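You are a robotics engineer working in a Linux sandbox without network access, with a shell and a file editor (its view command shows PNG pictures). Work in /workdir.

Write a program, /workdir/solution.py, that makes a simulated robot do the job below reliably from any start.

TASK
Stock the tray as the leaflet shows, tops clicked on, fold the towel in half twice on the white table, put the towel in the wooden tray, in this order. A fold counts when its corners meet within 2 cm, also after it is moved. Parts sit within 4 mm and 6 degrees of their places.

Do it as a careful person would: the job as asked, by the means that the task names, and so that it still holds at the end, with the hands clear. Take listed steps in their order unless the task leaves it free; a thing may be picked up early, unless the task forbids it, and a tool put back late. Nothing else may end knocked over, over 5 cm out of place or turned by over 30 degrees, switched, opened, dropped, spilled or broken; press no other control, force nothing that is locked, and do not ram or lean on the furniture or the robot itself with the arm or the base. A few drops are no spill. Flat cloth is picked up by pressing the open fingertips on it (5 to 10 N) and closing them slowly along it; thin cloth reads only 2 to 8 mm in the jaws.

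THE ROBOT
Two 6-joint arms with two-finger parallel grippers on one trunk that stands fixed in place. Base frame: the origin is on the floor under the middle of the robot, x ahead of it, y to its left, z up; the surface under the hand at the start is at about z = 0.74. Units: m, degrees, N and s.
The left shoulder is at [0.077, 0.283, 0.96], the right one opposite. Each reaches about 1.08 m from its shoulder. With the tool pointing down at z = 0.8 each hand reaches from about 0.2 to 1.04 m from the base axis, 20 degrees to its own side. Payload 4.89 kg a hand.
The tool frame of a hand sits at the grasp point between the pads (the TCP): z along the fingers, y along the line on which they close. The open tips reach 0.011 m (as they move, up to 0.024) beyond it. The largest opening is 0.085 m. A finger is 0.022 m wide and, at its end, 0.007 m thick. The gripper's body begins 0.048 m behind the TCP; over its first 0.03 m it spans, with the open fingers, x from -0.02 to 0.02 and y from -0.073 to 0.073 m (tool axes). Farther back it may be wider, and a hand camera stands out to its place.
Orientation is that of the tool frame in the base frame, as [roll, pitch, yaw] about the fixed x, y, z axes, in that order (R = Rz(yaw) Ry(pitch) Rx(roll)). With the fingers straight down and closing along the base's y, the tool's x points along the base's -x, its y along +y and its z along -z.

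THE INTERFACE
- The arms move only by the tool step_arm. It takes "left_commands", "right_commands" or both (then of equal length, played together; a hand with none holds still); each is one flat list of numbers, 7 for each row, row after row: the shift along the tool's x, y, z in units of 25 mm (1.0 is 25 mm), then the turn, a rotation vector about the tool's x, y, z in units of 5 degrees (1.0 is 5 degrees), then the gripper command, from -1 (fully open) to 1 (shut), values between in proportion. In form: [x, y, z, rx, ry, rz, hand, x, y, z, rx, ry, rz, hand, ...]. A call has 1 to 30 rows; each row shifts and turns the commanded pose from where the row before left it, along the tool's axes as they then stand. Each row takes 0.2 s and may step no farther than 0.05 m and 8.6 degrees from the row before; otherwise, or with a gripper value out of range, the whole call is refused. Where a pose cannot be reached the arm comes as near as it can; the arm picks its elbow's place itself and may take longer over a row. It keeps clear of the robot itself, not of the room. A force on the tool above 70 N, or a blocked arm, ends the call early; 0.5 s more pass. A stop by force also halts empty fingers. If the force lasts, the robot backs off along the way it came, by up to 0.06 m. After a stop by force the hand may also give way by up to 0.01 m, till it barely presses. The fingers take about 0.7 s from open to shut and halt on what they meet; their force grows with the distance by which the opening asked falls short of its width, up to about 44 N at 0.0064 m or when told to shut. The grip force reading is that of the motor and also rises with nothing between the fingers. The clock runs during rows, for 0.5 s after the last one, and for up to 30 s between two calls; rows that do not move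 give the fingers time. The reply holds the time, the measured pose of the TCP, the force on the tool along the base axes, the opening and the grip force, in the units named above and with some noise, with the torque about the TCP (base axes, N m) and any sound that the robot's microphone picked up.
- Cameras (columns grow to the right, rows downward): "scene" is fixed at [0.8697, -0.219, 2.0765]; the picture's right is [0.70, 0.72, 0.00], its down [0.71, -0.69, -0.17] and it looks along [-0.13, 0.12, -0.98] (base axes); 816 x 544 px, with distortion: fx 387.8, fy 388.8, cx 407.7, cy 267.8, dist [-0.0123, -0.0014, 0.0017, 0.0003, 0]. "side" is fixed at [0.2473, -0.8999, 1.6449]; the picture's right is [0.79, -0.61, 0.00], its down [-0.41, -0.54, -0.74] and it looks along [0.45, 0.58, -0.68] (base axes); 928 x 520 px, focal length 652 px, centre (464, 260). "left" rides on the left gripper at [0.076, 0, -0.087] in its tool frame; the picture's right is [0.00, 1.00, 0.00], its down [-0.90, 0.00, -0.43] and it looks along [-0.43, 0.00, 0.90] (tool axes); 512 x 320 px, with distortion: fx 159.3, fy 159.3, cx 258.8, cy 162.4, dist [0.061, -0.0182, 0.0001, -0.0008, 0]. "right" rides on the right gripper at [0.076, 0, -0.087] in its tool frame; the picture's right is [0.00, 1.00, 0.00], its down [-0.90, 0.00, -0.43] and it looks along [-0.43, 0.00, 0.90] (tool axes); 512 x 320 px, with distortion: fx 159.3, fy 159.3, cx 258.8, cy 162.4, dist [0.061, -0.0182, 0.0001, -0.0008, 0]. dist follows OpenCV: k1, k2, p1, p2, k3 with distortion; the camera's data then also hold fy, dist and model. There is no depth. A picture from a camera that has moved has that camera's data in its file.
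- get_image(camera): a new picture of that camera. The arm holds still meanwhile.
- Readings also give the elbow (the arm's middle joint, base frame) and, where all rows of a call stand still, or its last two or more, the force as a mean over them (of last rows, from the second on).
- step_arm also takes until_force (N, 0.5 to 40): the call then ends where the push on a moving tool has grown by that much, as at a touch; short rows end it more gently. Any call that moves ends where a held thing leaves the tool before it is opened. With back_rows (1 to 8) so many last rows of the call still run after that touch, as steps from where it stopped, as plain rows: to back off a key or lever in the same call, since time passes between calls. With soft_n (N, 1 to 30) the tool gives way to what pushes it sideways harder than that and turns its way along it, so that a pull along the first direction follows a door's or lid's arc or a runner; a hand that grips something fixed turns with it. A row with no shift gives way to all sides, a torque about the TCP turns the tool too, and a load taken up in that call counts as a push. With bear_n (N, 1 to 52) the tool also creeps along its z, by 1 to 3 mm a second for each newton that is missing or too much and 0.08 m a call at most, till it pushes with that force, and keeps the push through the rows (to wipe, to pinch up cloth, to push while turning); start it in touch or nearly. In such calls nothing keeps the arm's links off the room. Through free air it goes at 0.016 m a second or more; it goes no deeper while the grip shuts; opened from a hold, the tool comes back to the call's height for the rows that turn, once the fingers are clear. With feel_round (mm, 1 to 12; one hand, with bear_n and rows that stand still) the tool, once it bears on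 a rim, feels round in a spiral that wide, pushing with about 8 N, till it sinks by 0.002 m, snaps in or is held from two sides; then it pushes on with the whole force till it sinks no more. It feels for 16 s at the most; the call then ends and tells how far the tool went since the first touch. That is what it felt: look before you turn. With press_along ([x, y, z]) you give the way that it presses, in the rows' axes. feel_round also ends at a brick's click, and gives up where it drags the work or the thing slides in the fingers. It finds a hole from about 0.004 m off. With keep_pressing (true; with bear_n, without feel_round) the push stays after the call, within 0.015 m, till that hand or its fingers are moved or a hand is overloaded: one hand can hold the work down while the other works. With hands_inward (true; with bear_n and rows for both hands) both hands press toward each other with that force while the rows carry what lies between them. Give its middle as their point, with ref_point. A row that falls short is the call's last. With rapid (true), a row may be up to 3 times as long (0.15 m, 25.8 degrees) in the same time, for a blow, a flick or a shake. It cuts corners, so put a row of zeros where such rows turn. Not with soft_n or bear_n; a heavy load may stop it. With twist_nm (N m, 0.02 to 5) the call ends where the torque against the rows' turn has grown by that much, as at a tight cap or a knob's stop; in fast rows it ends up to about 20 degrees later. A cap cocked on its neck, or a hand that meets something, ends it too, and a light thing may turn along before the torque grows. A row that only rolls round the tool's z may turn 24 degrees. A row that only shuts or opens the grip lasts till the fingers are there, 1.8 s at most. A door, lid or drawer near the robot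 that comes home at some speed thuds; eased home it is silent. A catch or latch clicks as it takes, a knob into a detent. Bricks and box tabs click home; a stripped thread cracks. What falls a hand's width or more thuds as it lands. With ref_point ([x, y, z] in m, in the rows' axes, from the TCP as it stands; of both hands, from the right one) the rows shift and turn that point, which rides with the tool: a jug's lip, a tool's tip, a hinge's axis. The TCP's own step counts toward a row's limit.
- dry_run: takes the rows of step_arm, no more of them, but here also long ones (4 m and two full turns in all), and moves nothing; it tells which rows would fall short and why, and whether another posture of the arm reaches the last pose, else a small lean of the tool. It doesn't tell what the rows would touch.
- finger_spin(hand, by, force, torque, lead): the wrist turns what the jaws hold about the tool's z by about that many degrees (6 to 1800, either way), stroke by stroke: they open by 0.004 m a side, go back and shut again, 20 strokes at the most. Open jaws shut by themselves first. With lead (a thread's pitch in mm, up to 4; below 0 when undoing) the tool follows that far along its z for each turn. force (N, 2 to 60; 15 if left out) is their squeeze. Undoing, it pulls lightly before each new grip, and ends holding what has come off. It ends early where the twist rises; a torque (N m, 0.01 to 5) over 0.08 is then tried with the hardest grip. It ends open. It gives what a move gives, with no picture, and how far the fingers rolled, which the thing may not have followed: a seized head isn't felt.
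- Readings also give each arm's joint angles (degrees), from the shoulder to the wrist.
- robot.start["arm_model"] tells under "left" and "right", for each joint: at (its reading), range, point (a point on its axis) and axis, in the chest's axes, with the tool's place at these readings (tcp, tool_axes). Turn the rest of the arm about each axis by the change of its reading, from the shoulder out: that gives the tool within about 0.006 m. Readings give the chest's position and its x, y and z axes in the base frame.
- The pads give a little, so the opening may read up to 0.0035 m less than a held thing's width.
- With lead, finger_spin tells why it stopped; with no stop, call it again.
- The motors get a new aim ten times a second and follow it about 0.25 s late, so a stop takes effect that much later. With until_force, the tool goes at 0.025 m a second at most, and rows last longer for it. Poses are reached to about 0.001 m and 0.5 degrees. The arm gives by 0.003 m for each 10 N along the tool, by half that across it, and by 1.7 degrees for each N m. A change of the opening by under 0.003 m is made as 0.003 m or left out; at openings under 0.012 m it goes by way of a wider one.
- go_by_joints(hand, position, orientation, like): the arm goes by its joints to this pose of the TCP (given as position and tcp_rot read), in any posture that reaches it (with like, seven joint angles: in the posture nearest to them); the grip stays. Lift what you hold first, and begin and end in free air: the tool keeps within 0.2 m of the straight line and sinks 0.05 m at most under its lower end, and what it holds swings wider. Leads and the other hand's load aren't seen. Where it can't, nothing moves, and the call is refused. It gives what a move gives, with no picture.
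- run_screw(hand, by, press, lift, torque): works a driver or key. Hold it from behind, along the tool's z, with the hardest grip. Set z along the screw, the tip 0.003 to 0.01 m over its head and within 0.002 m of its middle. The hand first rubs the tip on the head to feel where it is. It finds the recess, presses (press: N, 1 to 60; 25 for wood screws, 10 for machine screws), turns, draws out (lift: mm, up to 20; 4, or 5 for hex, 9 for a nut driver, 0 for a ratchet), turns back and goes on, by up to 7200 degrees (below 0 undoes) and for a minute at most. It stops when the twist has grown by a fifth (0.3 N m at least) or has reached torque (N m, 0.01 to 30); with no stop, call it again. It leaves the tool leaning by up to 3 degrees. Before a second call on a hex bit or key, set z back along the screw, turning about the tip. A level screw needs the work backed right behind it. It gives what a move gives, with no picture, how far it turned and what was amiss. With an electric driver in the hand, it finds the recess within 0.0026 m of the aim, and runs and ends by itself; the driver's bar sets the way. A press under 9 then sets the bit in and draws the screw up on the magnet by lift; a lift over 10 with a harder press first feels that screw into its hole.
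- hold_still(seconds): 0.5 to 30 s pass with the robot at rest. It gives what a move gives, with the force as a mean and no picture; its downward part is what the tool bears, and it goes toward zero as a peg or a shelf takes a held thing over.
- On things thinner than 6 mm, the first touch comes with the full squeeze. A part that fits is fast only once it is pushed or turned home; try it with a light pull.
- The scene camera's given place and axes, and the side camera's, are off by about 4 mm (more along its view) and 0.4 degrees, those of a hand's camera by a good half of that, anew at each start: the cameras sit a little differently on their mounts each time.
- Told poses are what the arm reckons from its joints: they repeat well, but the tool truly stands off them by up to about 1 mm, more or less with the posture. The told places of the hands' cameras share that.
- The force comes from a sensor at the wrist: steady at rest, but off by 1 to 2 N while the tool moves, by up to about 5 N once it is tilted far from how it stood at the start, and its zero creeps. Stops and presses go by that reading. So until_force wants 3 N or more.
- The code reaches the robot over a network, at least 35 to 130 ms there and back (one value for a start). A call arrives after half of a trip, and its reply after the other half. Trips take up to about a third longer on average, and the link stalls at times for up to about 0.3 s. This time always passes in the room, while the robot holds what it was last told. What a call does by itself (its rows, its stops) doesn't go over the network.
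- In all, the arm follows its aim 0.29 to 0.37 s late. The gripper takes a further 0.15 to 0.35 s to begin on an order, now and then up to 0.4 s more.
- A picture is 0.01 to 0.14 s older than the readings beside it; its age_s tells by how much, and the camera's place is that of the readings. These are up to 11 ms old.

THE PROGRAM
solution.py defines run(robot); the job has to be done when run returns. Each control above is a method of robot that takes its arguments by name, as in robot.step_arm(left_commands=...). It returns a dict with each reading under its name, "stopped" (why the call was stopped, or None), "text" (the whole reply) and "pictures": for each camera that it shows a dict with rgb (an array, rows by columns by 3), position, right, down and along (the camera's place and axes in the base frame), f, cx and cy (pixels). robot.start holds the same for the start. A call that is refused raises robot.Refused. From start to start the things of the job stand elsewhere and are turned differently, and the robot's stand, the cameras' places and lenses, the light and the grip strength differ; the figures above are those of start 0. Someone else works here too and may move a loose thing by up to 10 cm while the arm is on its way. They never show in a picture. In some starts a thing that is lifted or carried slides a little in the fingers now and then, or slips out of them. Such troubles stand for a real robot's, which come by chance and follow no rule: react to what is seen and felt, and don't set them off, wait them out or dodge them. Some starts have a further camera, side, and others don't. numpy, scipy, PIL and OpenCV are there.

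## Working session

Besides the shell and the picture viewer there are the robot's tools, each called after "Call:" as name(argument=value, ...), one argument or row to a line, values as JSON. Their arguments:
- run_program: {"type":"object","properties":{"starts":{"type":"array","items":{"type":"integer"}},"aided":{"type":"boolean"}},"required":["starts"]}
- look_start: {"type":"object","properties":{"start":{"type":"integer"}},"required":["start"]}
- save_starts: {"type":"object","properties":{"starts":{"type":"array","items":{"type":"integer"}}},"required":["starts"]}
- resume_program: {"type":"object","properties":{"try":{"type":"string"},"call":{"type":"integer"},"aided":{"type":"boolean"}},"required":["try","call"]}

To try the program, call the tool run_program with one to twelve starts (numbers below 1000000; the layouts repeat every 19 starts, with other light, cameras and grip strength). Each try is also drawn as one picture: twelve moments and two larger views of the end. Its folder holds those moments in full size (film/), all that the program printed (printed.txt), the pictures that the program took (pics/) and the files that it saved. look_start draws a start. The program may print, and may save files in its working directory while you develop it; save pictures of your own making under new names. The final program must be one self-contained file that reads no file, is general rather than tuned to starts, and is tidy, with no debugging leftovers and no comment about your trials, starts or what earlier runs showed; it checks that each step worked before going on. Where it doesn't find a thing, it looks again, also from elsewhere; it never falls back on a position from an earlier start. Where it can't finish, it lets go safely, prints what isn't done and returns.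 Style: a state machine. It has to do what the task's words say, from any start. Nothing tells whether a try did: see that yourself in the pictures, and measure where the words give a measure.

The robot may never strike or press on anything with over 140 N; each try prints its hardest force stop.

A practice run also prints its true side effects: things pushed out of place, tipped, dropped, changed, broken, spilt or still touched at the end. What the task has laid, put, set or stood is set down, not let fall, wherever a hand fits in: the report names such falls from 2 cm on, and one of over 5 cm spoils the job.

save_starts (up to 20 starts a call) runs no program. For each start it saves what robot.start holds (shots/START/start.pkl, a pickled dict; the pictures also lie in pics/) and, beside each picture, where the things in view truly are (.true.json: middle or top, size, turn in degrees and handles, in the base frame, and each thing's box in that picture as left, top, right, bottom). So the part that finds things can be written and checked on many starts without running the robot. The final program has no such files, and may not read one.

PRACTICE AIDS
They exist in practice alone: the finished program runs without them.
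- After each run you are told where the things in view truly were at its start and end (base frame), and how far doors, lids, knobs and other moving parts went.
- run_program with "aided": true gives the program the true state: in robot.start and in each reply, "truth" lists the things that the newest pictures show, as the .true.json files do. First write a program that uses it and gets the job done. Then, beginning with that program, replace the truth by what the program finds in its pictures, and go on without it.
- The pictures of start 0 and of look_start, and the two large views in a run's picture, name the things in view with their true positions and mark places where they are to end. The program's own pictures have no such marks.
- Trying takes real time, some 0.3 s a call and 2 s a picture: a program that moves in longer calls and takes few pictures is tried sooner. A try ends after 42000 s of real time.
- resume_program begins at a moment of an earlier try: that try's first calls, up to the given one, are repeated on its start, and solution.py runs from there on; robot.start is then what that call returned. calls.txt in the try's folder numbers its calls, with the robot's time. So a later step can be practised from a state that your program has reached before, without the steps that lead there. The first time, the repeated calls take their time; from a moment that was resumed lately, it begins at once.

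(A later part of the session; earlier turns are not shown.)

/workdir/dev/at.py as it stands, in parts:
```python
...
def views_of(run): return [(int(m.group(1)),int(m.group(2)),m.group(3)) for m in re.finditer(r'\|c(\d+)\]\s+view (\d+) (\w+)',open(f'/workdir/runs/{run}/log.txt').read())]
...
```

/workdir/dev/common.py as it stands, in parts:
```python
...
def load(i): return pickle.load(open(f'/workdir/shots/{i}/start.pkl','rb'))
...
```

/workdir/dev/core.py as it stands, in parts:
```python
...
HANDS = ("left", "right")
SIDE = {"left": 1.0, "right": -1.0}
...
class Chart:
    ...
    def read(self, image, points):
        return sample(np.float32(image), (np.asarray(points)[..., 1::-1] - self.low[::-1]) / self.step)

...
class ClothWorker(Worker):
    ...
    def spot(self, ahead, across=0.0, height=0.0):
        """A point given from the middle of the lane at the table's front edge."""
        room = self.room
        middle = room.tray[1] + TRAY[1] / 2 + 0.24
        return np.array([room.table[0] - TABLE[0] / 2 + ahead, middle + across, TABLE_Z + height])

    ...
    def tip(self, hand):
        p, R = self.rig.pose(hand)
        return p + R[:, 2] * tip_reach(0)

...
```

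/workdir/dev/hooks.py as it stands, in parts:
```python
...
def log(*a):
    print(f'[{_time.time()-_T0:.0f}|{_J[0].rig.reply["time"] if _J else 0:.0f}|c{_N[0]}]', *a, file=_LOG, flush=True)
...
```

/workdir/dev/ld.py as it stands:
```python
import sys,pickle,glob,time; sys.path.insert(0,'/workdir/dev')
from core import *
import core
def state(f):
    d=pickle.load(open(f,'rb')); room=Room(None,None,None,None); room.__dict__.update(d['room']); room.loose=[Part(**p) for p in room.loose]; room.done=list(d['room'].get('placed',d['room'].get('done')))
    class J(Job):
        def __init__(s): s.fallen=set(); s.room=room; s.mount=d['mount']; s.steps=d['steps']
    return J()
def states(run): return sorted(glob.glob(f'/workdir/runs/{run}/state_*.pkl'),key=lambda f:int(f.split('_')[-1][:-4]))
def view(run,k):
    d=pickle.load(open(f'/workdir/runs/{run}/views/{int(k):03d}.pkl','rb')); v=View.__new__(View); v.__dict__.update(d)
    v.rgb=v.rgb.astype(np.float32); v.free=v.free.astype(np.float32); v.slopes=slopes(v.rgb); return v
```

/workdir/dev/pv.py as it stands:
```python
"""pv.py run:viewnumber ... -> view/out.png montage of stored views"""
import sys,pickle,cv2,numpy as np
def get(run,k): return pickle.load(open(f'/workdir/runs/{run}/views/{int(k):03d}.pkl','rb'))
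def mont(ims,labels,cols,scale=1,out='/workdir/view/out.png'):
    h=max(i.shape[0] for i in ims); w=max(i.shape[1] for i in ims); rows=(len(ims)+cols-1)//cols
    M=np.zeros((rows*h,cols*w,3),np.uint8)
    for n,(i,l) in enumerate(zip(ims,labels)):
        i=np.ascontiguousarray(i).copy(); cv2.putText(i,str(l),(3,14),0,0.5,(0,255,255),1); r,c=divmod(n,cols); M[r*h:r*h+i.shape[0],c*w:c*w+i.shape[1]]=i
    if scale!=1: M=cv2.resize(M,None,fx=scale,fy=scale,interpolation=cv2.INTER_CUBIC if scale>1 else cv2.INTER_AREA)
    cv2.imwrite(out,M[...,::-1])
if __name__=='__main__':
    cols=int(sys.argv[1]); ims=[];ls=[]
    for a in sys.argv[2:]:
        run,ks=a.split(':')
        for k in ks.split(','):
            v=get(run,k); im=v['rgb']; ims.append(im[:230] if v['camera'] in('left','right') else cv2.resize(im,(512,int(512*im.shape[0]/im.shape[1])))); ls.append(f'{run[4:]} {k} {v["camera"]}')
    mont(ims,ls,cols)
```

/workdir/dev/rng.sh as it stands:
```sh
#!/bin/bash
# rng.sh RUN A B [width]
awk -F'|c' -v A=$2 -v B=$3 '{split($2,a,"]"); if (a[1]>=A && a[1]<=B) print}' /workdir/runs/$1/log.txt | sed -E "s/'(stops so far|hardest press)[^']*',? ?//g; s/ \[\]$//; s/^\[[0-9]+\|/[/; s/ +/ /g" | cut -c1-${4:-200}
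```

View /workdir/runs/026_start39/film.png

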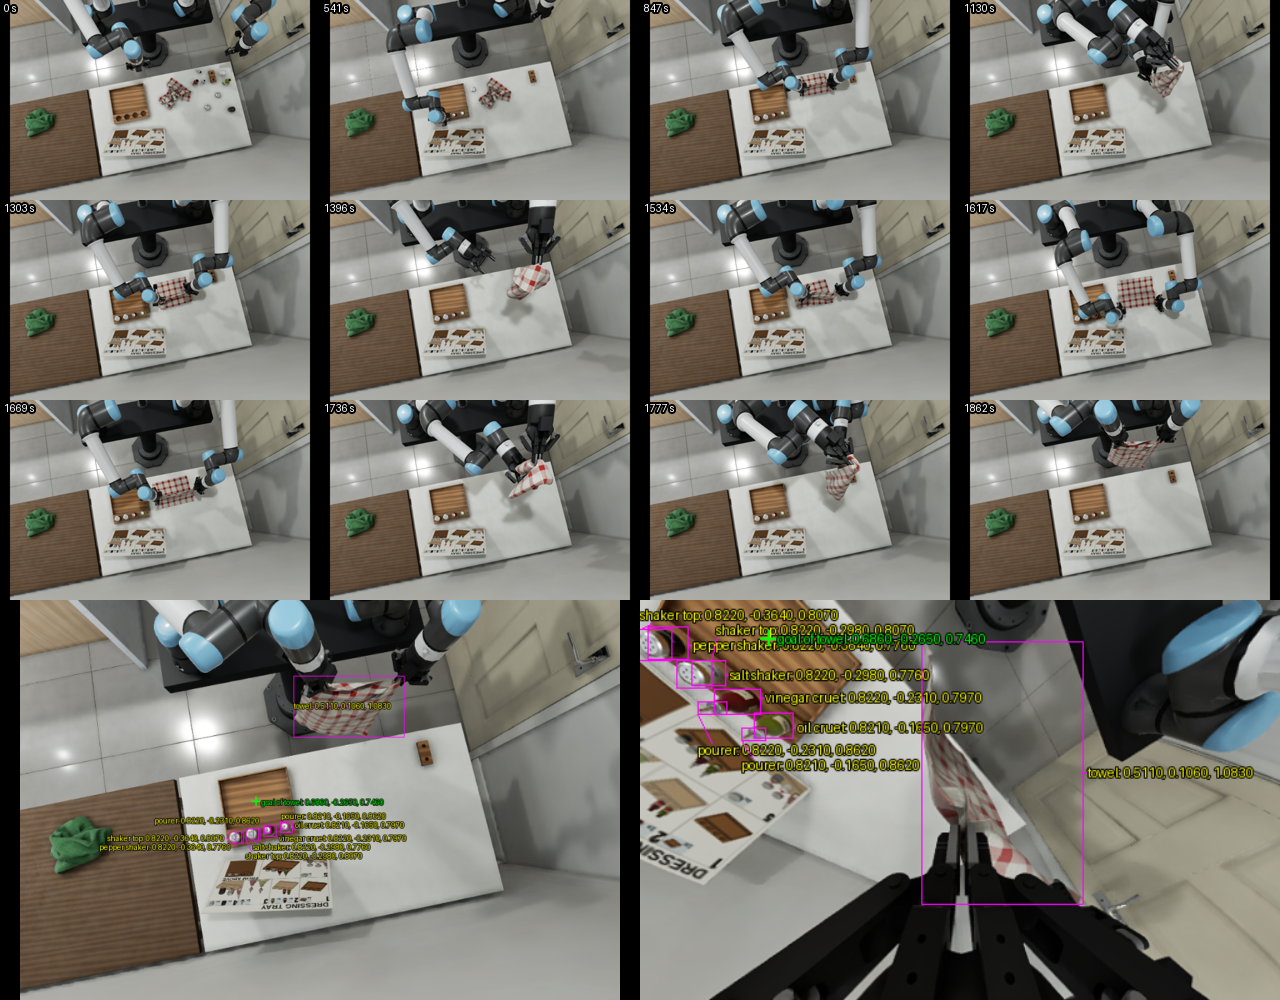

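```bash
cd /workdir && for a in "46 632 647" "46 721 729" "46 874 889" "44 600 604" "46 809 813" "49 502 506"; do set -- $a; echo == $1; dev/rng.sh 026_start$1 $2 $3 215 | grep -v "view \|dry_run\|flattened\|TROUBLE"; done
```

```text
== 46
[1201|c632] step_arm 9 L [373.3, 182.3, 769.8] F[-0.2, -3.6, 2.1] w1.6 R [373.8, -65.7, 769.6] F[-0.7, -3.6, 0.6] w1.2 
[1204|c632] scoop True [1.6, 1.2]
[1204|c633] TRUE [[3,-144,12],[-9,126,27],[194,115,39],[137,-153,2]] L:c1[11, 0, -21] R:c0[11, 0, -2]
[1204|c633] STATE lay_out
[1204|c634] step_arm 21 L [385.9, 181.4, 1244.6] F[0.4, -0.6, -0.8] w1.6 R [384.0, -63.7, 1244.5] F[-1.2, -0.4, -0.7] w0.8 
[1209|c635] step_arm 7 {'until_force': 3} L [385.9, 194.1, 1245.0] F[-0.2, -2.7, -1.0] w1.6 R [384.0, -77.4, 1244.9] F[-0.8, 1.0, -0.3] w0.8 
[1211|c636] step_arm 1 L [386.2, 192.1, 1244.7] F[0.0, -1.2, -0.9] w1.6 R [383.8, -76.5, 1245.1] F[-0.6, -0.3, -0.4] w0.8 
[1212|c636] stretch 269
[1212|c637] step_arm 5 L [349.7, 192.5, 1244.9] F[0.6, -0.9, -0.6] w1.6 R [350.5, -76.1, 1244.9] F[-0.2, -0.4, 0.3] w0.8 
[1213|c638] step_arm 30 L [505.1, 194.4, 868.2] F[0.3, -0.8, -0.5] w1.6 R [506.5, -74.9, 869.0] F[-0.2, -0.1, 0.3] w0.8 
[1220|c639] step_arm 13 L [669.5, 196.3, 778.9] F[-0.4, -1.9, 0.4] w1.6 R [671.7, -74.9, 779.5] F[-1.3, 1.4, 0.4] w0.8 
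[1224|c640] TRUE [[287,-154,17],[285,140,36],[3,164,-114],[-11,-120,-138]] L:c1[11, 1, -22] R:c0[12, 0, -3]
[1224|c640] STATE fold_over
[1224|c641] beyond [26, 17]
[1224|c642] beyond [9, -9]
[1224|c643] step_arm 27 L [589.2, 197.0, 921.2] F[0.3, -0.8, -0.6] w1.6 R [566.5, -69.9, 936.6] F[-0.4, -0.5, -0.1] w0.8 
[1230|c644] TRUE [[181,-149,174],[205,141,178],[55,157,1],[30,-129,1]] L:c1[11, 0, -22] R:c0[12, 0, -2]
[1230|c646] corner 135 [439, 223, 741] (0.039, 0.015) flaw 0 c2 err [-1, -1, 0]
[1230|c646] corner 225 [415, -60, 741] (0.015, 0.0075) flaw 0 c3 err [0, 2, 0]
[1230|c647] step_arm 22 L [515.8, 205.4, 869.5] F[-0.1, -2.7, 0.5] w1.6 R [478.4, -61.8, 878.4] F[-0.4, -2.3, -0.5] w0.0 ['stopped in row 12 (right hand): the held thing left the tool; the commanded pose is now the 
[1234|c647] STATE regroup
== 46
[1390|c721] step_arm 9 L [373.8, 186.6, 769.7] F[-0.5, -3.5, 2.1] w1.6 R [373.9, -61.4, 770.7] F[-1.2, -3.5, 0.2] w0.4 
[1393|c721] scoop True [1.6, 0.4]
[1393|c722] TRUE [[9,-144,13],[-6,135,24],[180,102,36],[82,-104,21]] L:c1[15, 0, -17] R:c0[16, -4, 1]
[1393|c722] STATE lay_out
[1393|c723] step_arm 21 L [391.6, 187.4, 949.6] F[0.5, -1.2, -0.2] w1.6 R [393.3, -59.9, 948.8] F[-1.0, -0.9, -0.2] w0.0 ['stopped in row 9 (right hand): the held thing left the tool; the commanded pose is now the m
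[1395|c723] STATE regroup
[1395|c724] step_arm 1 L [391.6, 187.3, 949.7] F[0.3, -1.3, -0.4] w1.6 R [393.3, -60.1, 949.8] F[-0.8, -1.3, -0.1] w0.0 
[1396|c724] STATE hang
[1396|c725] step_arm 29 L [730.3, 127.0, 1579.5] F[-1.7, -5.6, 2.5] w1.6 R [603.2, 20.1, 1188.5] F[-1.1, -5.5, -1.7] w84.8 
[1403|c726] TRUE [[378,103,618],[344,61,822],[308,78,415],[420,6,339]] L:c1[16, 1, -18]
[1403|c726] STATE take_tip
[1403|c728] step_arm 6 R [626.6, 101.3, 1165.9] F[-0.6, -5.0, -0.6] w84.8 
== 46
[1737|c874] step_arm 9 L [373.2, 191.0, 769.5] F[0.0, -3.7, 2.0] w0.8 R [372.8, -57.0, 769.4] F[-0.4, -3.7, -0.1] w1.6 
[1740|c874] scoop True [0.8, 1.6]
[1740|c875] TRUE [[126,-131,49],[182,53,27],[3,140,12],[0,-140,16]] L:c2[16, 0, -2] R:c3[16, -1, -7]
[1740|c875] STATE lay_out
[1740|c876] step_arm 21 L [385.1, 191.7, 1245.1] F[-0.1, -0.9, -1.1] w0.4 R [386.5, -58.4, 1244.4] F[-0.2, -0.7, -0.4] w1.6 
[1745|c877] step_arm 6 {'until_force': 3} L [385.4, 200.1, 1244.6] F[-0.5, -3.6, -0.3] w0.4 R [385.7, -65.6, 1245.1] F[-0.3, 1.2, -0.2] w1.6 
[1747|c878] step_arm 1 L [385.6, 198.0, 1244.6] F[-0.2, -1.1, -0.3] w0.4 R [385.6, -63.8, 1244.1] F[-0.3, -1.5, 0.4] w1.6 
[1748|c878] stretch 262
[1748|c879] step_arm 5 L [349.3, 198.5, 1245.3] F[0.3, -0.7, -0.7] w0.4 R [350.4, -63.7, 1245.5] F[-0.1, -0.8, -0.2] w1.6 
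[1749|c880] step_arm 30 L [496.4, 199.4, 872.9] F[0.2, -1.0, -0.8] w0.4 R [494.8, -63.6, 872.7] F[-1.2, 0.0, -0.2] w1.6 
[1756|c881] step_arm 14 L [669.5, 199.5, 776.4] F[0.2, -2.8, -0.7] w0.4 R [668.7, -64.2, 775.4] F[-1.2, -0.1, 1.0] w1.6 
[1760|c882] TRUE [[-27,-164,-135],[-1,119,-150],[286,147,1],[284,-148,18]] L:c2[14, 2, 10] R:c3[17, 0, -8]
[1760|c882] STATE fold_over
[1760|c883] beyond [4, 12]
[1760|c884] beyond [14, -21]
[1760|c885] step_arm 27 L [571.9, 194.8, 933.9] F[0.4, -2.0, -0.7] w0.4 R [585.4, -67.7, 924.9] F[-0.2, -0.3, 0.7] w1.6 
[1766|c886] TRUE [[43,-161,1],[28,129,1],[186,146,165],[201,-151,167]] L:c2[18, 0, 4] R:c3[16, 0, -7]
[1766|c888] corner 135 [414, 196, 741] (0.039, 0.0305) flaw 0 c1 err [1, 0, 0]
[1766|c888] corner 225 [427, -93, 741] (0.0305, 0.0075) flaw 0 c0 err [-1, 1, 0]
[1766|c889] step_arm 21 L [436.5, 187.4, 845.4] F[-0.5, -2.9, 1.7] w0.0 R [459.4, -73.7, 840.5] F[-0.5, -3.2, 0.2] w1.6 ['stopped in row 15 (left hand): the held thing left the tool; the commanded pose is now the me
[1771|c889] STATE regroup
== 44
[1203|c600] step_arm 9 L [524.6, 196.8, 769.8] F[0.9, 0.2, 0.9] w2.1 R [524.2, -61.0, 769.0] F[-0.3, 1.2, 0.5] w0.9 
[1205|c600] scoop True [2.1, 0.9]
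[1205|c601] TRUE [[-11,138,31],[27,-120,21],[153,-95,6],[116,147,3]] L:c0[7, 0, -28] R:c1[1, -24, 6]
[1205|c601] STATE lay_out
[1205|c602] step_arm 21 L [526.8, 197.0, 852.8] F[0.8, -0.1, -0.1] w2.1 R [526.9, -61.0, 851.1] F[0.1, 0.9, -0.2] w0.0 ['stopped in row 5 (right hand): the held thing left the tool; the commanded pose is now the mea
[1207|c602] STATE regroup
[1207|c603] step_arm 5 L [526.4, 197.0, 950.0] F[0.0, -0.1, -0.2] w2.1 R [526.9, -60.8, 950.4] F[-0.2, 0.8, -0.4] w0.0 
[1209|c603] STATE hang
[1209|c604] step_arm 27 L [730.1, 125.5, 1580.3] F[0.7, -0.3, 0.6] w2.1 R [603.7, 19.7, 1187.6] F[-0.9, 2.1, 1.0] w84.9 
== 46
[1598|c809] step_arm 6 R [709.5, 157.0, 1124.3] F[-1.0, -5.6, -1.3] w1.6 
[1602|c810] TRUE [[313,87,366],[347,38,418],[369,28,818],[367,-14,591]] L:c2[5, -23, 12] R:c0[18, 0, -37]
[1602|c810] STATE lay_diagonal
[1602|c811] step_arm 23 L [618.1, 214.7, 1390.6] F[-0.1, -3.8, 1.2] w0.0 R [606.5, 54.4, 1143.1] F[-0.3, -4.0, -1.6] w1.6 ['stopped in row 11 (left hand): the held thing left the tool; the commanded pose is now the 
[1604|c811] STATE regroup
[1604|c812] step_arm 1 L [618.6, 214.7, 1390.6] F[-0.3, -4.4, 0.9] w0.0 R [606.6, 54.4, 1143.0] F[-0.4, -3.7, -1.8] w1.6 
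[1606|c812] STATE hang
[1606|c813] step_arm 18 L [577.4, 191.7, 1188.6] F[-1.9, -5.9, 2.9] w84.8 R [729.6, 127.4, 1529.9] F[-0.9, -5.4, -2.4] w1.6 
== 49
[1053|c502] step_arm 6 R [730.3, 97.7, 1108.1] F[1.5, 0.6, -0.8] w2.0 
[1065|c503] TRUE [[242,123,363],[224,50,421],[279,27,823],[305,95,562]] L:c2[0, -17, 23] R:c0[5, 0, -33]
[1065|c503] STATE lay_diagonal
[1065|c504] step_arm 22 L [591.9, 215.3, 1177.4] F[-1.0, 1.1, -1.0] w0.0 R [588.7, -159.3, 1162.0] F[0.1, -0.1, -0.8] w2.0 ['stopped in row 21 (left hand): the held thing left the tool; the commanded pose is now the
[1070|c504] STATE regroup
[1070|c505] step_arm 1 L [592.2, 215.0, 1177.6] F[-0.9, 1.1, -0.9] w0.0 R [588.7, -159.3, 1161.9] F[-0.2, 0.3, -1.1] w2.0 
[1071|c505] STATE hang
[1071|c506] step_arm 19 L [586.5, 111.7, 1188.3] F[-2.0, 1.7, -2.9] w85.3 R [729.8, 26.6, 1530.1] F[0.2, -0.7, -1.1] w2.0 
```

```bash
cd /workdir && cat > dev/t_scoop.py <<'E'
import sys,re,os; sys.path.insert(0,'/workdir/dev')
from ld import *
from at import views_of
def tow(run,k):
    d=pickle.load(open(f'/workdir/runs/{run}/views/{k:03d}.pkl','rb'))
    return [np.array(t['own_corners']) for t in d['truth'] if 'own_corners' in t][:1],d
rows=[]
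for d in sorted(glob.glob('/workdir/runs/*_start*')):
    run=os.path.basename(d)
    if run[:3] not in sys.argv[1:]: continue
    L=open(d+'/log.txt').read(); V=views_of(run)
    for m in re.finditer(r'\|c(\d+)\]\s+scoop (\w+) (.*)',L):
        c=int(m.group(1)); o=state(states(run)[-1]).spot(0)
        e=re.findall(r'\|c(\d+)\] STATE take_edge',L[:m.start()])[-1]; folds=pickle.load(open(f'{d}/state_{e}.pkl','rb'))['rest']['folds']
        A,_=tow(run,[k for cc,k,cam in V if cc<c][-1]); nxt=[k for cc,k,cam in V if cc>c][:2]
        B,v=tow(run,nxt[0])
        if not B: B,v=tow(run,nxt[1])
        if not A or not B: continue
        A,B=A[0]-o,B[0]-o; touched='stopped' in ''.join(L[:m.start()].split('\n')[-6:])
        for h,w in zip(HANDS,eval(m.group(3))):
            p,R=v['poses'][h]; tip=p+R[:,2]*.025-o; dip=np.degrees(np.arctan2(-R[2,2],R[0,2])); u=np.array([np.cos(np.radians(dip)),0,-np.sin(np.radians(dip))])
            for k in range(4):
                if np.linalg.norm(B[k]-tip)<.04: rows.append((folds,k%2,int(A[k,2]*1000),f'{run[:3]}_{run[9:]}:{c} {h[0]} c{k} dip {dip:.0f} {"T" if touched else " "} before x {A[k,0]*1000:4.0f} z {A[k,2]*1000:4.0f} y {(A[k,1]-tip[1])*SIDE[h]*1000:3.0f} -> depth {(tip-B[k])@u*1000:3.0f} y {(B[k,1]-tip[1])*SIDE[h]*1000:3.0f} w {w} tip {tip[0]*1000:.0f},{tip[2]*1000:.0f}'))
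for r in sorted(rows): print(r[0],r[3])
E
python dev/t_scoop.py 026
```

```text
0 026_43:689 r c2 dip 50   before x  -11 z  -14 y  21 -> depth  18 y  21 w 1.9 tip 5,11
0 026_44:600 l c0 dip 50   before x  -12 z  -14 y  22 -> depth  25 y  14 w 2.1 tip 5,11
0 026_40:517 r c0 dip 50   before x  -11 z  -13 y  19 -> depth  23 y  15 w 2.1 tip 5,11
0 026_39:830 l c0 dip 50   before x  -13 z  -12 y  23 -> depth  12 y  19 w 1.6 tip 6,11
0 026_42:547 l c2 dip 50   before x  -14 z  -10 y  22 -> depth  22 y  16 w 2.0 tip 5,11
0 026_49:572 r c0 dip 50   before x  -12 z  -10 y  22 -> depth  23 y  17 w 2.0 tip 6,10
0 026_41:471 l c0 dip 50   before x  -16 z   -9 y  21 -> depth  18 y  10 w 2.0 tip 5,12
0 026_44:670 l c0 dip 50   before x  -14 z   -9 y  21 -> depth  14 y  16 w 1.5 tip 4,11
0 026_46:721 r c0 dip 50   before x  -14 z   -9 y  23 -> depth  -1 y  16 w 0.4 tip 5,12
0 026_38:449 l c0 dip 54   before x  -13 z   -8 y  23 -> depth  12 y  19 w 1.5 tip 4,11
0 026_48:404 l c2 dip 50   before x  -16 z   -4 y  24 -> depth   8 y  19 w 2.0 tip 4,11
0 026_38:480 r c2 dip 50   before x  -15 z   -3 y  22 -> depth   2 y  16 w 2.1 tip 5,11
0 026_39:681 l c0 dip 50   before x  -14 z   -3 y  24 -> depth  22 y  17 w 1.6 tip 5,11
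0 026_42:372 l c0 dip 50   before x  -16 z   -3 y  21 -> depth   4 y  11 w 2.0 tip 5,11
0 026_49:686 r c2 dip 50   before x  -15 z   -3 y  22 -> depth  13 y  20 w 1.6 tip 5,10
0 026_39:383 l c2 dip 50   before x  -17 z   -2 y  22 -> depth  15 y  17 w 1.6 tip 5,11
0 026_47:482 l c0 dip 50   before x  -16 z   -2 y  21 -> depth -21 y  21 w 0.0 tip -22,20
0 026_39:795 r c2 dip 50   before x  -17 z   -1 y  22 -> depth  11 y  18 w 1.6 tip 6,11
0 026_43:726 l c0 dip 50   before x  -15 z   -1 y  21 -> depth   2 y  14 w 1.6 tip 5,11
0 026_47:647 l c0 dip 50   before x  -16 z   -1 y  21 -> depth  28 y  11 w 2.1 tip 5,11
0 026_44:826 r c0 dip 50   before x  -13 z    1 y  21 -> depth   4 y  16 w 2.1 tip 5,10
0 026_45:530 l c2 dip 50   before x  -13 z    1 y  20 -> depth   9 y  15 w 1.6 tip 5,11
0 026_46:874 l c2 dip 50   before x  -13 z    1 y  21 -> depth   2 y  16 w 0.8 tip 5,10
0 026_46:632 r c0 dip 50   before x  -11 z    4 y  21 -> depth   2 y  11 w 1.2 tip 5,10
0 026_42:423 r c2 dip 50   before x  -18 z    8 y  19 -> depth -13 y  20 w 0.0 tip -22,20
0 026_42:403 r c2 dip 50   before x  -19 z   12 y  20 -> depth -12 y  18 w 0.0 tip -22,19
0 026_44:826 l c1 dip 50   before x   -2 z  -16 y  16 -> depth  26 y   5 w 2.1 tip 5,10
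0 026_40:517 l c1 dip 50   before x  -13 z  -13 y  20 -> depth  22 y  11 w 2.1 tip 5,11
0 026_39:681 r c1 dip 50   before x  -13 z  -12 y -17 -> depth  14 y -19 w 2.4 tip 5,11
0 026_45:530 r c3 dip 50   before x  -13 z  -12 y  20 -> depth  26 y   8 w 1.9 tip 6,11
0 026_43:689 l c3 dip 50   before x  -11 z  -10 y  21 -> depth  14 y  14 w 1.6 tip 5,11
0 026_38:480 l c3 dip 50   before x  -11 z   -9 y  19 -> depth  21 y  10 w 1.5 tip 5,10
0 026_46:632 l c1 dip 50   before x  -17 z   -9 y  22 -> depth  21 y  11 w 1.6 tip 5,11
0 026_49:572 l c1 dip 50   before x  -16 z   -8 y  21 -> depth  23 y  12 w 1.6 tip 5,12
0 026_42:547 r c3 dip 50   before x  -15 z   -7 y  21 -> depth  14 y  16 w 1.5 tip 5,11
0 026_46:721 l c1 dip 50   before x  -17 z   -7 y  23 -> depth  17 y  15 w 1.6 tip 5,11
0 026_48:404 r c3 dip 50   before x  -14 z   -5 y  20 -> depth  19 y  12 w 1.7 tip 5,10
0 026_43:726 r c1 dip 50   before x  -15 z   -4 y  24 -> depth  19 y  15 w 1.6 tip 5,10
0 026_47:647 r c1 dip 50   before x  -19 z   -4 y  22 -> depth  26 y  10 w 2.1 tip 4,11
0 026_49:686 l c3 dip 50   before x  -15 z   -3 y  21 -> depth   3 y   4 w 1.2 tip 5,12
0 026_39:795 l c3 dip 50   before x  -16 z   -2 y  20 -> depth  23 y  11 w 1.6 tip 5,11
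0 026_39:383 r c3 dip 50   before x  -14 z   -1 y  21 -> depth  17 y  14 w 1.6 tip 5,11
0 026_42:403 l c3 dip 50   before x  -15 z   -1 y  22 -> depth -17 y  21 w 1.5 tip -23,20
0 026_47:482 r c1 dip 50   before x  -19 z    0 y  24 -> depth -16 y  14 w 1.7 tip -23,21
0 026_42:423 l c3 dip 50   before x  -17 z    3 y  21 -> depth  -9 y  15 w 0.0 tip -23,20
0 026_44:600 r c1 dip 50   before x  -18 z    3 y  22 -> depth  -6 y  -1 w 0.9 tip 5,11
0 026_39:830 r c1 dip 50   before x  -18 z    5 y  19 -> depth  19 y  -8 w 1.6 tip 6,11
0 026_41:471 r c1 dip 50   before x  -15 z    5 y  21 -> depth  17 y  12 w 1.6 tip 5,11
0 026_44:670 r c1 dip 50   before x  -17 z    5 y  20 -> depth  -0 y   2 w 2.1 tip 5,11
0 026_46:874 r c3 dip 50   before x  -15 z    7 y  23 -> depth   7 y  16 w 1.6 tip 4,10
1 026_41:513 l c2 dip 50   before x  -17 z   -8 y  21 -> depth  24 y  17 w 3.1 tip 5,11
1 026_42:589 l c0 dip 50   before x  -15 z   -2 y  19 -> depth  18 y  15 w 2.7 tip 5,11
1 026_44:712 l c2 dip 50   before x  -17 z   -2 y  20 -> depth  23 y  17 w 2.7 tip 5,11
1 026_47:689 l c2 dip 50   before x  -17 z   -2 y  21 -> depth  20 y  15 w 2.3 tip 5,12
1 026_43:768 l c2 dip 50   before x  -12 z   -1 y  20 -> depth  15 y  17 w 2.9 tip 6,13
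1 026_38:523 l c2 dip 54   before x  -17 z    0 y  21 -> depth  19 y  17 w 2.5 tip 5,10
1 026_39:425 l c0 dip 50   before x  -12 z    1 y  17 -> depth   9 y  11 w 2.9 tip 6,12
1 026_40:559 l c0 dip 50   before x  -14 z    1 y  18 -> depth  18 y  15 w 2.3 tip 5,11
1 026_45:572 l c0 dip 50   before x  -12 z    1 y  17 -> depth  10 y  15 w 2.9 tip 5,13
1 026_48:446 l c0 dip 50   before x  -12 z    1 y  20 -> depth  10 y  19 w 2.3 tip 5,11
1 026_49:728 l c2 dip 50   before x  -17 z    9 y  23 -> depth  17 y  18 w 2.4 tip 6,11
1 026_49:728 l c1 dip 50   before x   -8 z   -2 y  23 -> depth  14 y  21 w 2.4 tip 6,11
1 026_42:589 l c3 dip 50   before x  -16 z   -1 y  18 -> depth  24 y  10 w 2.7 tip 5,11
1 026_38:523 l c1 dip 54   before x  -15 z    0 y  23 -> depth  17 y  20 w 2.5 tip 5,10
1 026_40:559 l c3 dip 50   before x  -14 z    0 y  20 -> depth  16 y  17 w 2.3 tip 5,11
1 026_43:768 l c1 dip 50   before x  -13 z    0 y  25 -> depth  25 y  14 w 2.9 tip 6,13
1 026_47:689 l c1 dip 50   before x  -16 z    0 y  21 -> depth  24 y  10 w 2.3 tip 5,12
1 026_39:425 l c3 dip 50   before x  -16 z    3 y  20 -> depth  25 y   5 w 2.9 tip 6,12
1 026_45:572 l c3 dip 50   before x  -12 z    3 y  17 -> depth  23 y   9 w 2.9 tip 5,13
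1 026_48:446 l c3 dip 50   before x  -12 z    3 y  18 -> depth  10 y  12 w 2.3 tip 5,11
1 026_41:513 l c1 dip 50   before x  -15 z    6 y  20 -> depth  27 y  13 w 3.1 tip 5,11
1 026_44:712 l c1 dip 50   before x   -9 z   14 y   6 -> depth  17 y  -3 w 2.7 tip 5,11
2 026_48:483 l c2 dip 49   before x  -18 z   -9 y  16 -> depth  18 y  11 w 4.1 tip 5,13
2 026_42:626 l c2 dip 50   before x  -17 z   -2 y  21 -> depth  19 y  17 w 4.4 tip 5,12
2 026_42:626 l c0 dip 50   before x  -19 z    0 y  19 -> depth  25 y  14 w 4.4 tip 5,12
2 026_45:609 l c2 dip 49   before x  -13 z    0 y  18 -> depth  14 y  16 w 4.3 tip 6,14
2 026_41:550 l c0 dip 50   before x  -10 z    1 y  23 -> depth   8 y  21 w 4.3 tip 5,13
2 026_47:726 l c0 dip 50   before x   -8 z    1 y  26 -> depth  10 y  24 w 4.0 tip 5,13
2 026_45:609 l c0 dip 49   before x   -9 z    2 y  18 -> depth  17 y  15 w 4.3 tip 6,14
2 026_49:765 l c0 dip 50   before x  -17 z    2 y  18 -> depth  19 y  15 w 4.8 tip 6,11
2 026_40:596 l c2 dip 50   before x  -13 z    3 y  16 -> depth  13 y  12 w 3.9 tip 5,11
2 026_38:561 l c0 dip 53   before x  -10 z    4 y  32 -> depth  11 y  27 w 4.7 tip 5,13
2 026_41:550 l c2 dip 50   before x  -17 z    4 y  21 -> depth  21 y  16 w 4.3 tip 5,13
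2 026_48:483 l c0 dip 49   before x  -16 z    4 y  20 -> depth  18 y  16 w 4.1 tip 5,13
2 026_47:726 l c2 dip 50   before x  -17 z    5 y  21 -> depth  22 y  16 w 4.0 tip 5,13
2 026_38:561 l c2 dip 53   before x  -17 z    6 y  17 -> depth  26 y  11 w 4.7 tip 5,13
2 026_40:596 l c0 dip 50   before x  -16 z    6 y  17 -> depth  20 y  12 w 3.9 tip 5,11
2 026_49:765 l c2 dip 50   before x  -13 z    9 y  20 -> depth  18 y  16 w 4.8 tip 6,11
2 026_48:483 l c1 dip 49   before x  -18 z   -2 y   7 -> depth  19 y   3 w 4.1 tip 5,13
2 026_42:626 l c1 dip 50   before x  -18 z   -1 y  17 -> depth  22 y  12 w 4.4 tip 5,12
2 026_40:596 l c1 dip 50   before x  -14 z    1 y  25 -> depth  12 y  21 w 3.9 tip 5,11
2 026_49:765 l c3 dip 50   before x  -15 z    1 y  22 -> depth  13 y  20 w 4.8 tip 6,11
2 026_38:561 l c3 dip 53   before x   -5 z    2 y  32 -> depth   7 y  27 w 4.7 tip 5,13
2 026_42:626 l c3 dip 50   before x  -18 z    2 y  17 -> depth  25 y  12 w 4.4 tip 5,12
2 026_45:609 l c1 dip 49   before x  -20 z    2 y   4 -> depth  24 y  -2 w 4.3 tip 6,14
2 026_41:550 l c3 dip 50   before x  -14 z    3 y  19 -> depth  17 y  15 w 4.3 tip 5,13
2 026_47:726 l c3 dip 50   before x  -11 z    3 y  20 -> depth  15 y  16 w 4.0 tip 5,13
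2 026_49:765 l c1 dip 50   before x  -12 z    3 y  22 -> depth  17 y  18 w 4.8 tip 6,11
2 026_38:561 l c1 dip 53   before x  -20 z    4 y  18 -> depth  26 y  11 w 4.7 tip 5,13
2 026_40:596 l c3 dip 50   before x  -18 z    4 y  19 -> depth  20 y  13 w 3.9 tip 5,11
2 026_45:609 l c3 dip 49   before x  -14 z    5 y  16 -> depth  24 y  12 w 4.3 tip 6,14
2 026_48:483 l c3 dip 49   before x  -12 z    6 y  16 -> depth  17 y  12 w 4.1 tip 5,13
2 026_47:726 l c1 dip 50   before x  -16 z    7 y  19 -> depth  22 y  15 w 4.0 tip 5,13
2 026_41:550 l c1 dip 50   before x  -17 z   12 y  18 -> depth  22 y  15 w 4.3 tip 5,13
```

```bash
cd /workdir && wc -l dev/src/* && cat dev/r.py && cat dev/src/g_clothworker.py
```

```text
   262 dev/src/a_geometry.py
   281 dev/src/b_vision.py
   216 dev/src/c_parts.py
   211 dev/src/d_room.py
   138 dev/src/e_worker.py
   140 dev/src/f_cloth.py
   197 dev/src/g_clothworker.py
   311 dev/src/h_stock.py
   276 dev/src/i_towel.py
    40 dev/src/z_main.py
  2072 total
PATIENCE = 14; _LIMIT[0] = 9000
_wrap(Folder, 'draw_back', lambda s, r: _truth(s))


# ---------------------------------------------------------------- handling the towel

OUTWARD = {"left": 135, "right": 225}
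HANG_Z = {"left": 1.58, "right": 1.53}
DRAPED = 0.285      # how far from the table's edge the hands are when they have drawn the towel over it


def level_grip(swing, camera):
    """Fingers ahead, swung to the left by swing, one over the other; camera: 1 if it is on their left, else -1."""
    return turn(UP, swing) @ np.c_[camera * LEFT, camera * UP, AHEAD]


def upright_grip(yaw, lean):
    """The grip that has the fingers down, with this yaw and leaning to the left, when it is dipped by 90 degrees."""
    return turn(LEFT, -90) @ turn(AHEAD, lean) @ tool(yaw)


TIP_GRIPS = {hand: upright_grip(-50 * SIDE[hand], -12 * SIDE[hand]) for hand in HANDS}


def tipped(point, R, opening=0.0):
    """The pose in which the tip of the lower finger is at the point."""
    return point + R[:, 1] * np.sign(R[2, 1]) * opening / 2 - R[:, 2] * tip_reach(opening), R


def reaching(hand, point, swing, back=0.0, pitch=77):
    """The pose with nearly level fingers that stands back from a point."""
    R = tool(azimuth(hand, point) + (swing - 10) * SIDE[hand], pitch)
    return point - back * R[:, 2], R


class ClothWorker(Worker):
    """The moves that the towel needs. They are made in the free lane between the tray and the holder."""

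    def __init__(self, robot):
        super().__init__(robot)
        self.grips, self.lines, self.lag, self.skew, self.dip, self.pinches = {}, {}, {}, 0.0, 50, 0

    def spot(self, ahead, across=0.0, height=0.0):
        """A point given from the middle of the lane at the table's front edge."""
        room = self.room
        middle = room.tray[1] + TRAY[1] / 2 + 0.24
        return np.array([room.table[0] - TABLE[0] / 2 + ahead, middle + across, TABLE_Z + height])

    def holds(self, hand):
        return self.rig.opening[hand] == 0 and self.rig.width(hand) > 0.0003

    def tip(self, hand):
        p, R = self.rig.pose(hand)
        return p + R[:, 2] * tip_reach(0)

    def both(self, *stages, **options):
        """Moves the hands together through stages, each a pose for every moving hand."""
        return self.rig.move({hand: [stage[hand] for stage in stages] for hand in stages[0]}, **options)

    def carry(self, *stages, **options):
        stopped = self.both(*stages, **options)
        if stopped or not all(self.holds(hand) for hand in stages[0]):
            raise Trouble(f"the towel got away on its way ({stopped})")

    def lifted(self, hands, z):
        return {hand: raised(self.rig.pose(hand), max(z - self.rig.pose(hand)[0][2], 0)) for hand in hands}

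    def cloths(self, points, reach=0.2):
        """Looks straight down on the towel round a point with each hand."""
        aside = max(0.34 - apart(*points.values()), 0) / 2 if len(points) > 1 else 0.0
        self.both(self.lifted(points, 0.86),
                  {hand: leaning(hand, at(p + [CAMERA[0], aside * SIDE[hand], 0], 0.94), 0) for hand, p in points.items()}, rest=1)
        return {hand: Cloth(self.view(hand), p, reach) for hand, p in points.items()}

    def pinch(self, hand, point, yaw, opening, top):
        """Presses the open fingertips on cloth that lies no higher than top, and closes them along it."""
        rig = self.rig
        p, R = leaning(hand, at(point, TABLE_Z + 0.08), yaw)
        pose = at(point, TABLE_Z + 0.011 * abs(R[2, 0]) + opening / 2 * abs(R[2, 1])) - R[:, 2] * tip_reach(opening), R
        self.both(self.lifted([hand], 0.86), {hand: raised(pose, top + 0.04)}, {hand: raised(pose, top)}, openings={hand: opening}, rest=1)
        rig.go(hand, raised(pose, -0.004), pace=0.08, until_force=4)
        rig.play({hand: [rig.pose(hand)] * 11}, {hand: np.r_[opening, np.linspace(opening, 0, 8), 0, 0]}, bear_n=7, press_along=(-R[2]).tolist())
        return self.holds(hand)

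    def pinch_up(self):
        """Pinches the towel, wherever and however it lies. Returns the hand that has it."""
        room = self.room
        self.travel(OPEN, **{hand: self.safe(hand, self.spot(0.2, 0.22 * SIDE[hand], 0.3)) for hand in HANDS})
        chart = Chart(room.table - TABLE / 2, room.table + TABLE / 2, 0.004)
        mask = towel_mask(chart, [self.view(camera) for camera in (*HANDS, "scene")], TABLE_Z + 0.02)
        for part in room.loose:
            mask &= ~chart.near(part.middle(), 0.04)
        depth = cv2.distanceTransform(np.pad(np.uint8(mask), 1), cv2.DIST_L2, 3)[1:-1, 1:-1] * chart.step
        self.pinches += 1
        for (level, xy), twist in product(chart.peaks(depth, 12, 0.03), ((-50, 0, 50)[self.pinches % 3], 0)):
            for hand in sorted(HANDS, key=lambda hand: -SIDE[hand] * (xy[1] - self.spot(0, -0.17)[1])):
                yaw, opening = azimuth(hand, xy) + twist, 0.07 if twist and level > 0.045 else 0.05
                poses = [leaning(hand, at(xy, z), yaw) for z in (0.89, TRAY_TOP + 0.03)]
                if level > 0.02 and room.clearance(hand, poses, hand_spheres(opening), towel=False) > 0.005:
                    self.travel(**{hand: poses[0], OTHER[hand]: PARKED[OTHER[hand]]})
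                    if not self.pinch(hand, xy, yaw, opening, 0.06):
                        raise Trouble("the towel did not come up in the jaws")
                    return hand
        raise Trouble("no place is seen at which the towel can be taken")

    def lay_heap(self, hand, point):
        """Lets the towel that hangs from a hand sink onto this point, and lets go of it."""
        high = leaning(hand, at(point, 1.33))
        self.rig.go(hand, within(hand, self.lifted([hand], 1.33)[hand]), high, pace=0.4, rest=4)
        self.rig.go(hand, leaning(hand, at(point, 0.85)), pace=0.35)
        self.rig.grip(hand, 0.05)
        self.rig.shift(hand, 0.06 * UP)

    def press_on(self, points, yaw=0):
        """Sets shut fingertips on the cloth at these points."""
        poses = {hand: tipped(p, turn(UP, yaw) @ turn(AHEAD, -12 * SIDE[hand]) @ tool()) for hand, p in points.items()}
        self.both(self.lifted(points, 0.83), *({hand: raised(pose, z) for hand, pose in poses.items()} for z in (0.05, 0.012)),
                  openings=dict.fromkeys(points, 0.0), rest=1)
        self.both({hand: raised(pose, -0.01) for hand, pose in poses.items()}, pace=0.06, until_force=3)
        self.rig.play({hand: [self.rig.pose(hand)] * 5 for hand in points}, bear_n=4)

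    def slide(self, points, goals):
        """Slides the towel so that its near corners go from points to goals."""
        self.press_on({hand: p + [0.055, -0.035 * SIDE[hand], 0] for hand, p in points.items()})
        self.both({hand: (self.rig.pose(hand)[0] + at(goals[hand] - p, 0), self.rig.pose(hand)[1]) for hand, p in points.items()},
                  pace=0.25, bear_n=4, rest=1)

    def bring_out(self, points, goals, find):
        """Slides the near corners over the table's edge. Returns where find(cloth, hand) then sees them."""
        for _ in range(4):
            self.slide(points, goals)
            points = {hand: find(cloth, hand) for hand, cloth in self.cloths(goals).items()}
            if all((np.abs(p - goals[hand])[:2] < [0.004, 0.015]).all() for hand, p in points.items()):
                return points
        raise Trouble("the towel does not slide to the table's edge")

    def stage(self, ahead, height, dip, opening=0.0, foot=0.0):
        """The poses with the lower fingertips at this place, each hand on its line with its grip, dipped as far as it can be.

        The lines are skewed like the towel, and a hand may lag along the cloth, which runs down to foot."""
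        T, pivot = turn(UP, self.skew), at([self.spot(DRAPED)[0], np.mean(list(self.lines.values()))], TABLE_Z)
        back = -unit([max(ahead, 0) - foot, 0, height])
        points = {hand: pivot + T @ ([ahead - DRAPED, y - pivot[1], height] + self.lag.get(hand, 0) * back) for hand, y in self.lines.items()}
        options = [{hand: tipped(points[hand], T @ turn(LEFT, dip + change) @ grip, opening) for hand, grip in self.grips.items()}
                   for change in sorted(range(-45, 25, 3), key=abs)]
        return next((poses for poses in options if all(posture(hand, pose, 32, 159) for hand, pose in poses.items())), options[0])

    def approach(self, lines):
        """Chooses the flattest grips with which the hands get under the table's edge on these lines. Returns the stages that lead there."""
        self.lines, self.lag, self.skew = lines, {}, 0.0
        for self.dip, swing in product((50, 54, 58, 62), (15, 8, 0) if lines["left"] - lines["right"] > 0.22 else (15,)):
            self.grips = {hand: level_grip(-swing * SIDE[hand], SIDE[hand]) for hand in HANDS}
            stages = [self.lifted(HANDS, 0.86)] + [self.stage(ahead, height, self.dip + more, OPEN)
                                                   for ahead, height, more in ((-0.04, 0.07, 10), (-0.04, 0, 0), (-0.036, -0.033, 0))]
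            if self.rig.reaches(stages):
                return stages
        raise Trouble("the table's edge is out of reach")

    def scoop(self, lines):
        """Takes cloth that stands over the table's edge by its faces, from below. Returns whether each hand has it."""
        stages, face = self.approach(lines), -0.005

        def stage(ahead, height, opening=OPEN):
            return self.stage(ahead, height, self.dip, opening)

        if self.both(*stages[:3], openings=dict.fromkeys(HANDS, OPEN), rest=1) or self.both(stages[3], stage(face - 0.008, -0.033), pace=0.3):
            raise Trouble("the hands did not get under the table's edge")
        if self.both(stage(face, -0.033), pace=0.05, until_force=4):
            face -= 0.006
            self.both(stage(face, -0.033))
        self.both(stage(face, 0.009), stage(0.005, 0.011), pace=0.15)
        widths = np.r_[np.linspace(OPEN, 0, 8)[1:], 0, 0]
        self.rig.play({hand: [stage(0.005, 0.011, w)[hand] for w in (OPEN, *widths[:-1])] for hand in HANDS}, dict.fromkeys(HANDS, widths))
        return all(self.holds(hand) for hand in HANDS)

    def let_slide(self, away):
        """Raises the upper fingers and draws the lower ones from under the cloth."""
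        rig, widths = self.rig, np.array([0.01, 0.02, 0.03, 0.03])
        rig.play({hand: [tipped(self.tip(hand), rig.pose(hand)[1], w) for w in (0, *widths[:-1])] for hand in HANDS}, dict.fromkeys(HANDS, widths))
        self.both({hand: (rig.pose(hand)[0] + away, rig.pose(hand)[1]) for hand in HANDS}, pace=0.25)

    def stretch(self, most):
        """Draws the hands apart till the cloth between them is just straight. Returns how far apart they are then."""
        rig = self.rig

        def spread(gap):
            more = (gap - apart(self.tip("left"), self.tip("right"))) / 2
            return {hand: (rig.pose(hand)[0] + more * SIDE[hand] * LEFT, rig.pose(hand)[1]) for hand in HANDS}

        self.both(spread(most), pace=0.08, until_force=3)
        self.carry(spread(apart(self.tip("left"), self.tip("right")) - 0.004), pace=0.1)
        self.lines = {hand: self.tip(hand)[1] for hand in HANDS}
        return self.lines["left"] - self.lines["right"]

    def drape(self, hang, height):
        """Lowers the hanging towel before the table's edge and draws it over the edge, till the hands are far out at this height."""
        self.carry(self.stage(-0.035, hang + 0.06, 90), pace=0.4, rest=3)
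        self.carry(self.stage(-0.035, 0.18, 90), self.stage(0.07, 0.14, 90), self.stage(0.2, height + 0.03, 90), self.stage(DRAPED, height, 90),
                   pace=0.33, rest=1)
```

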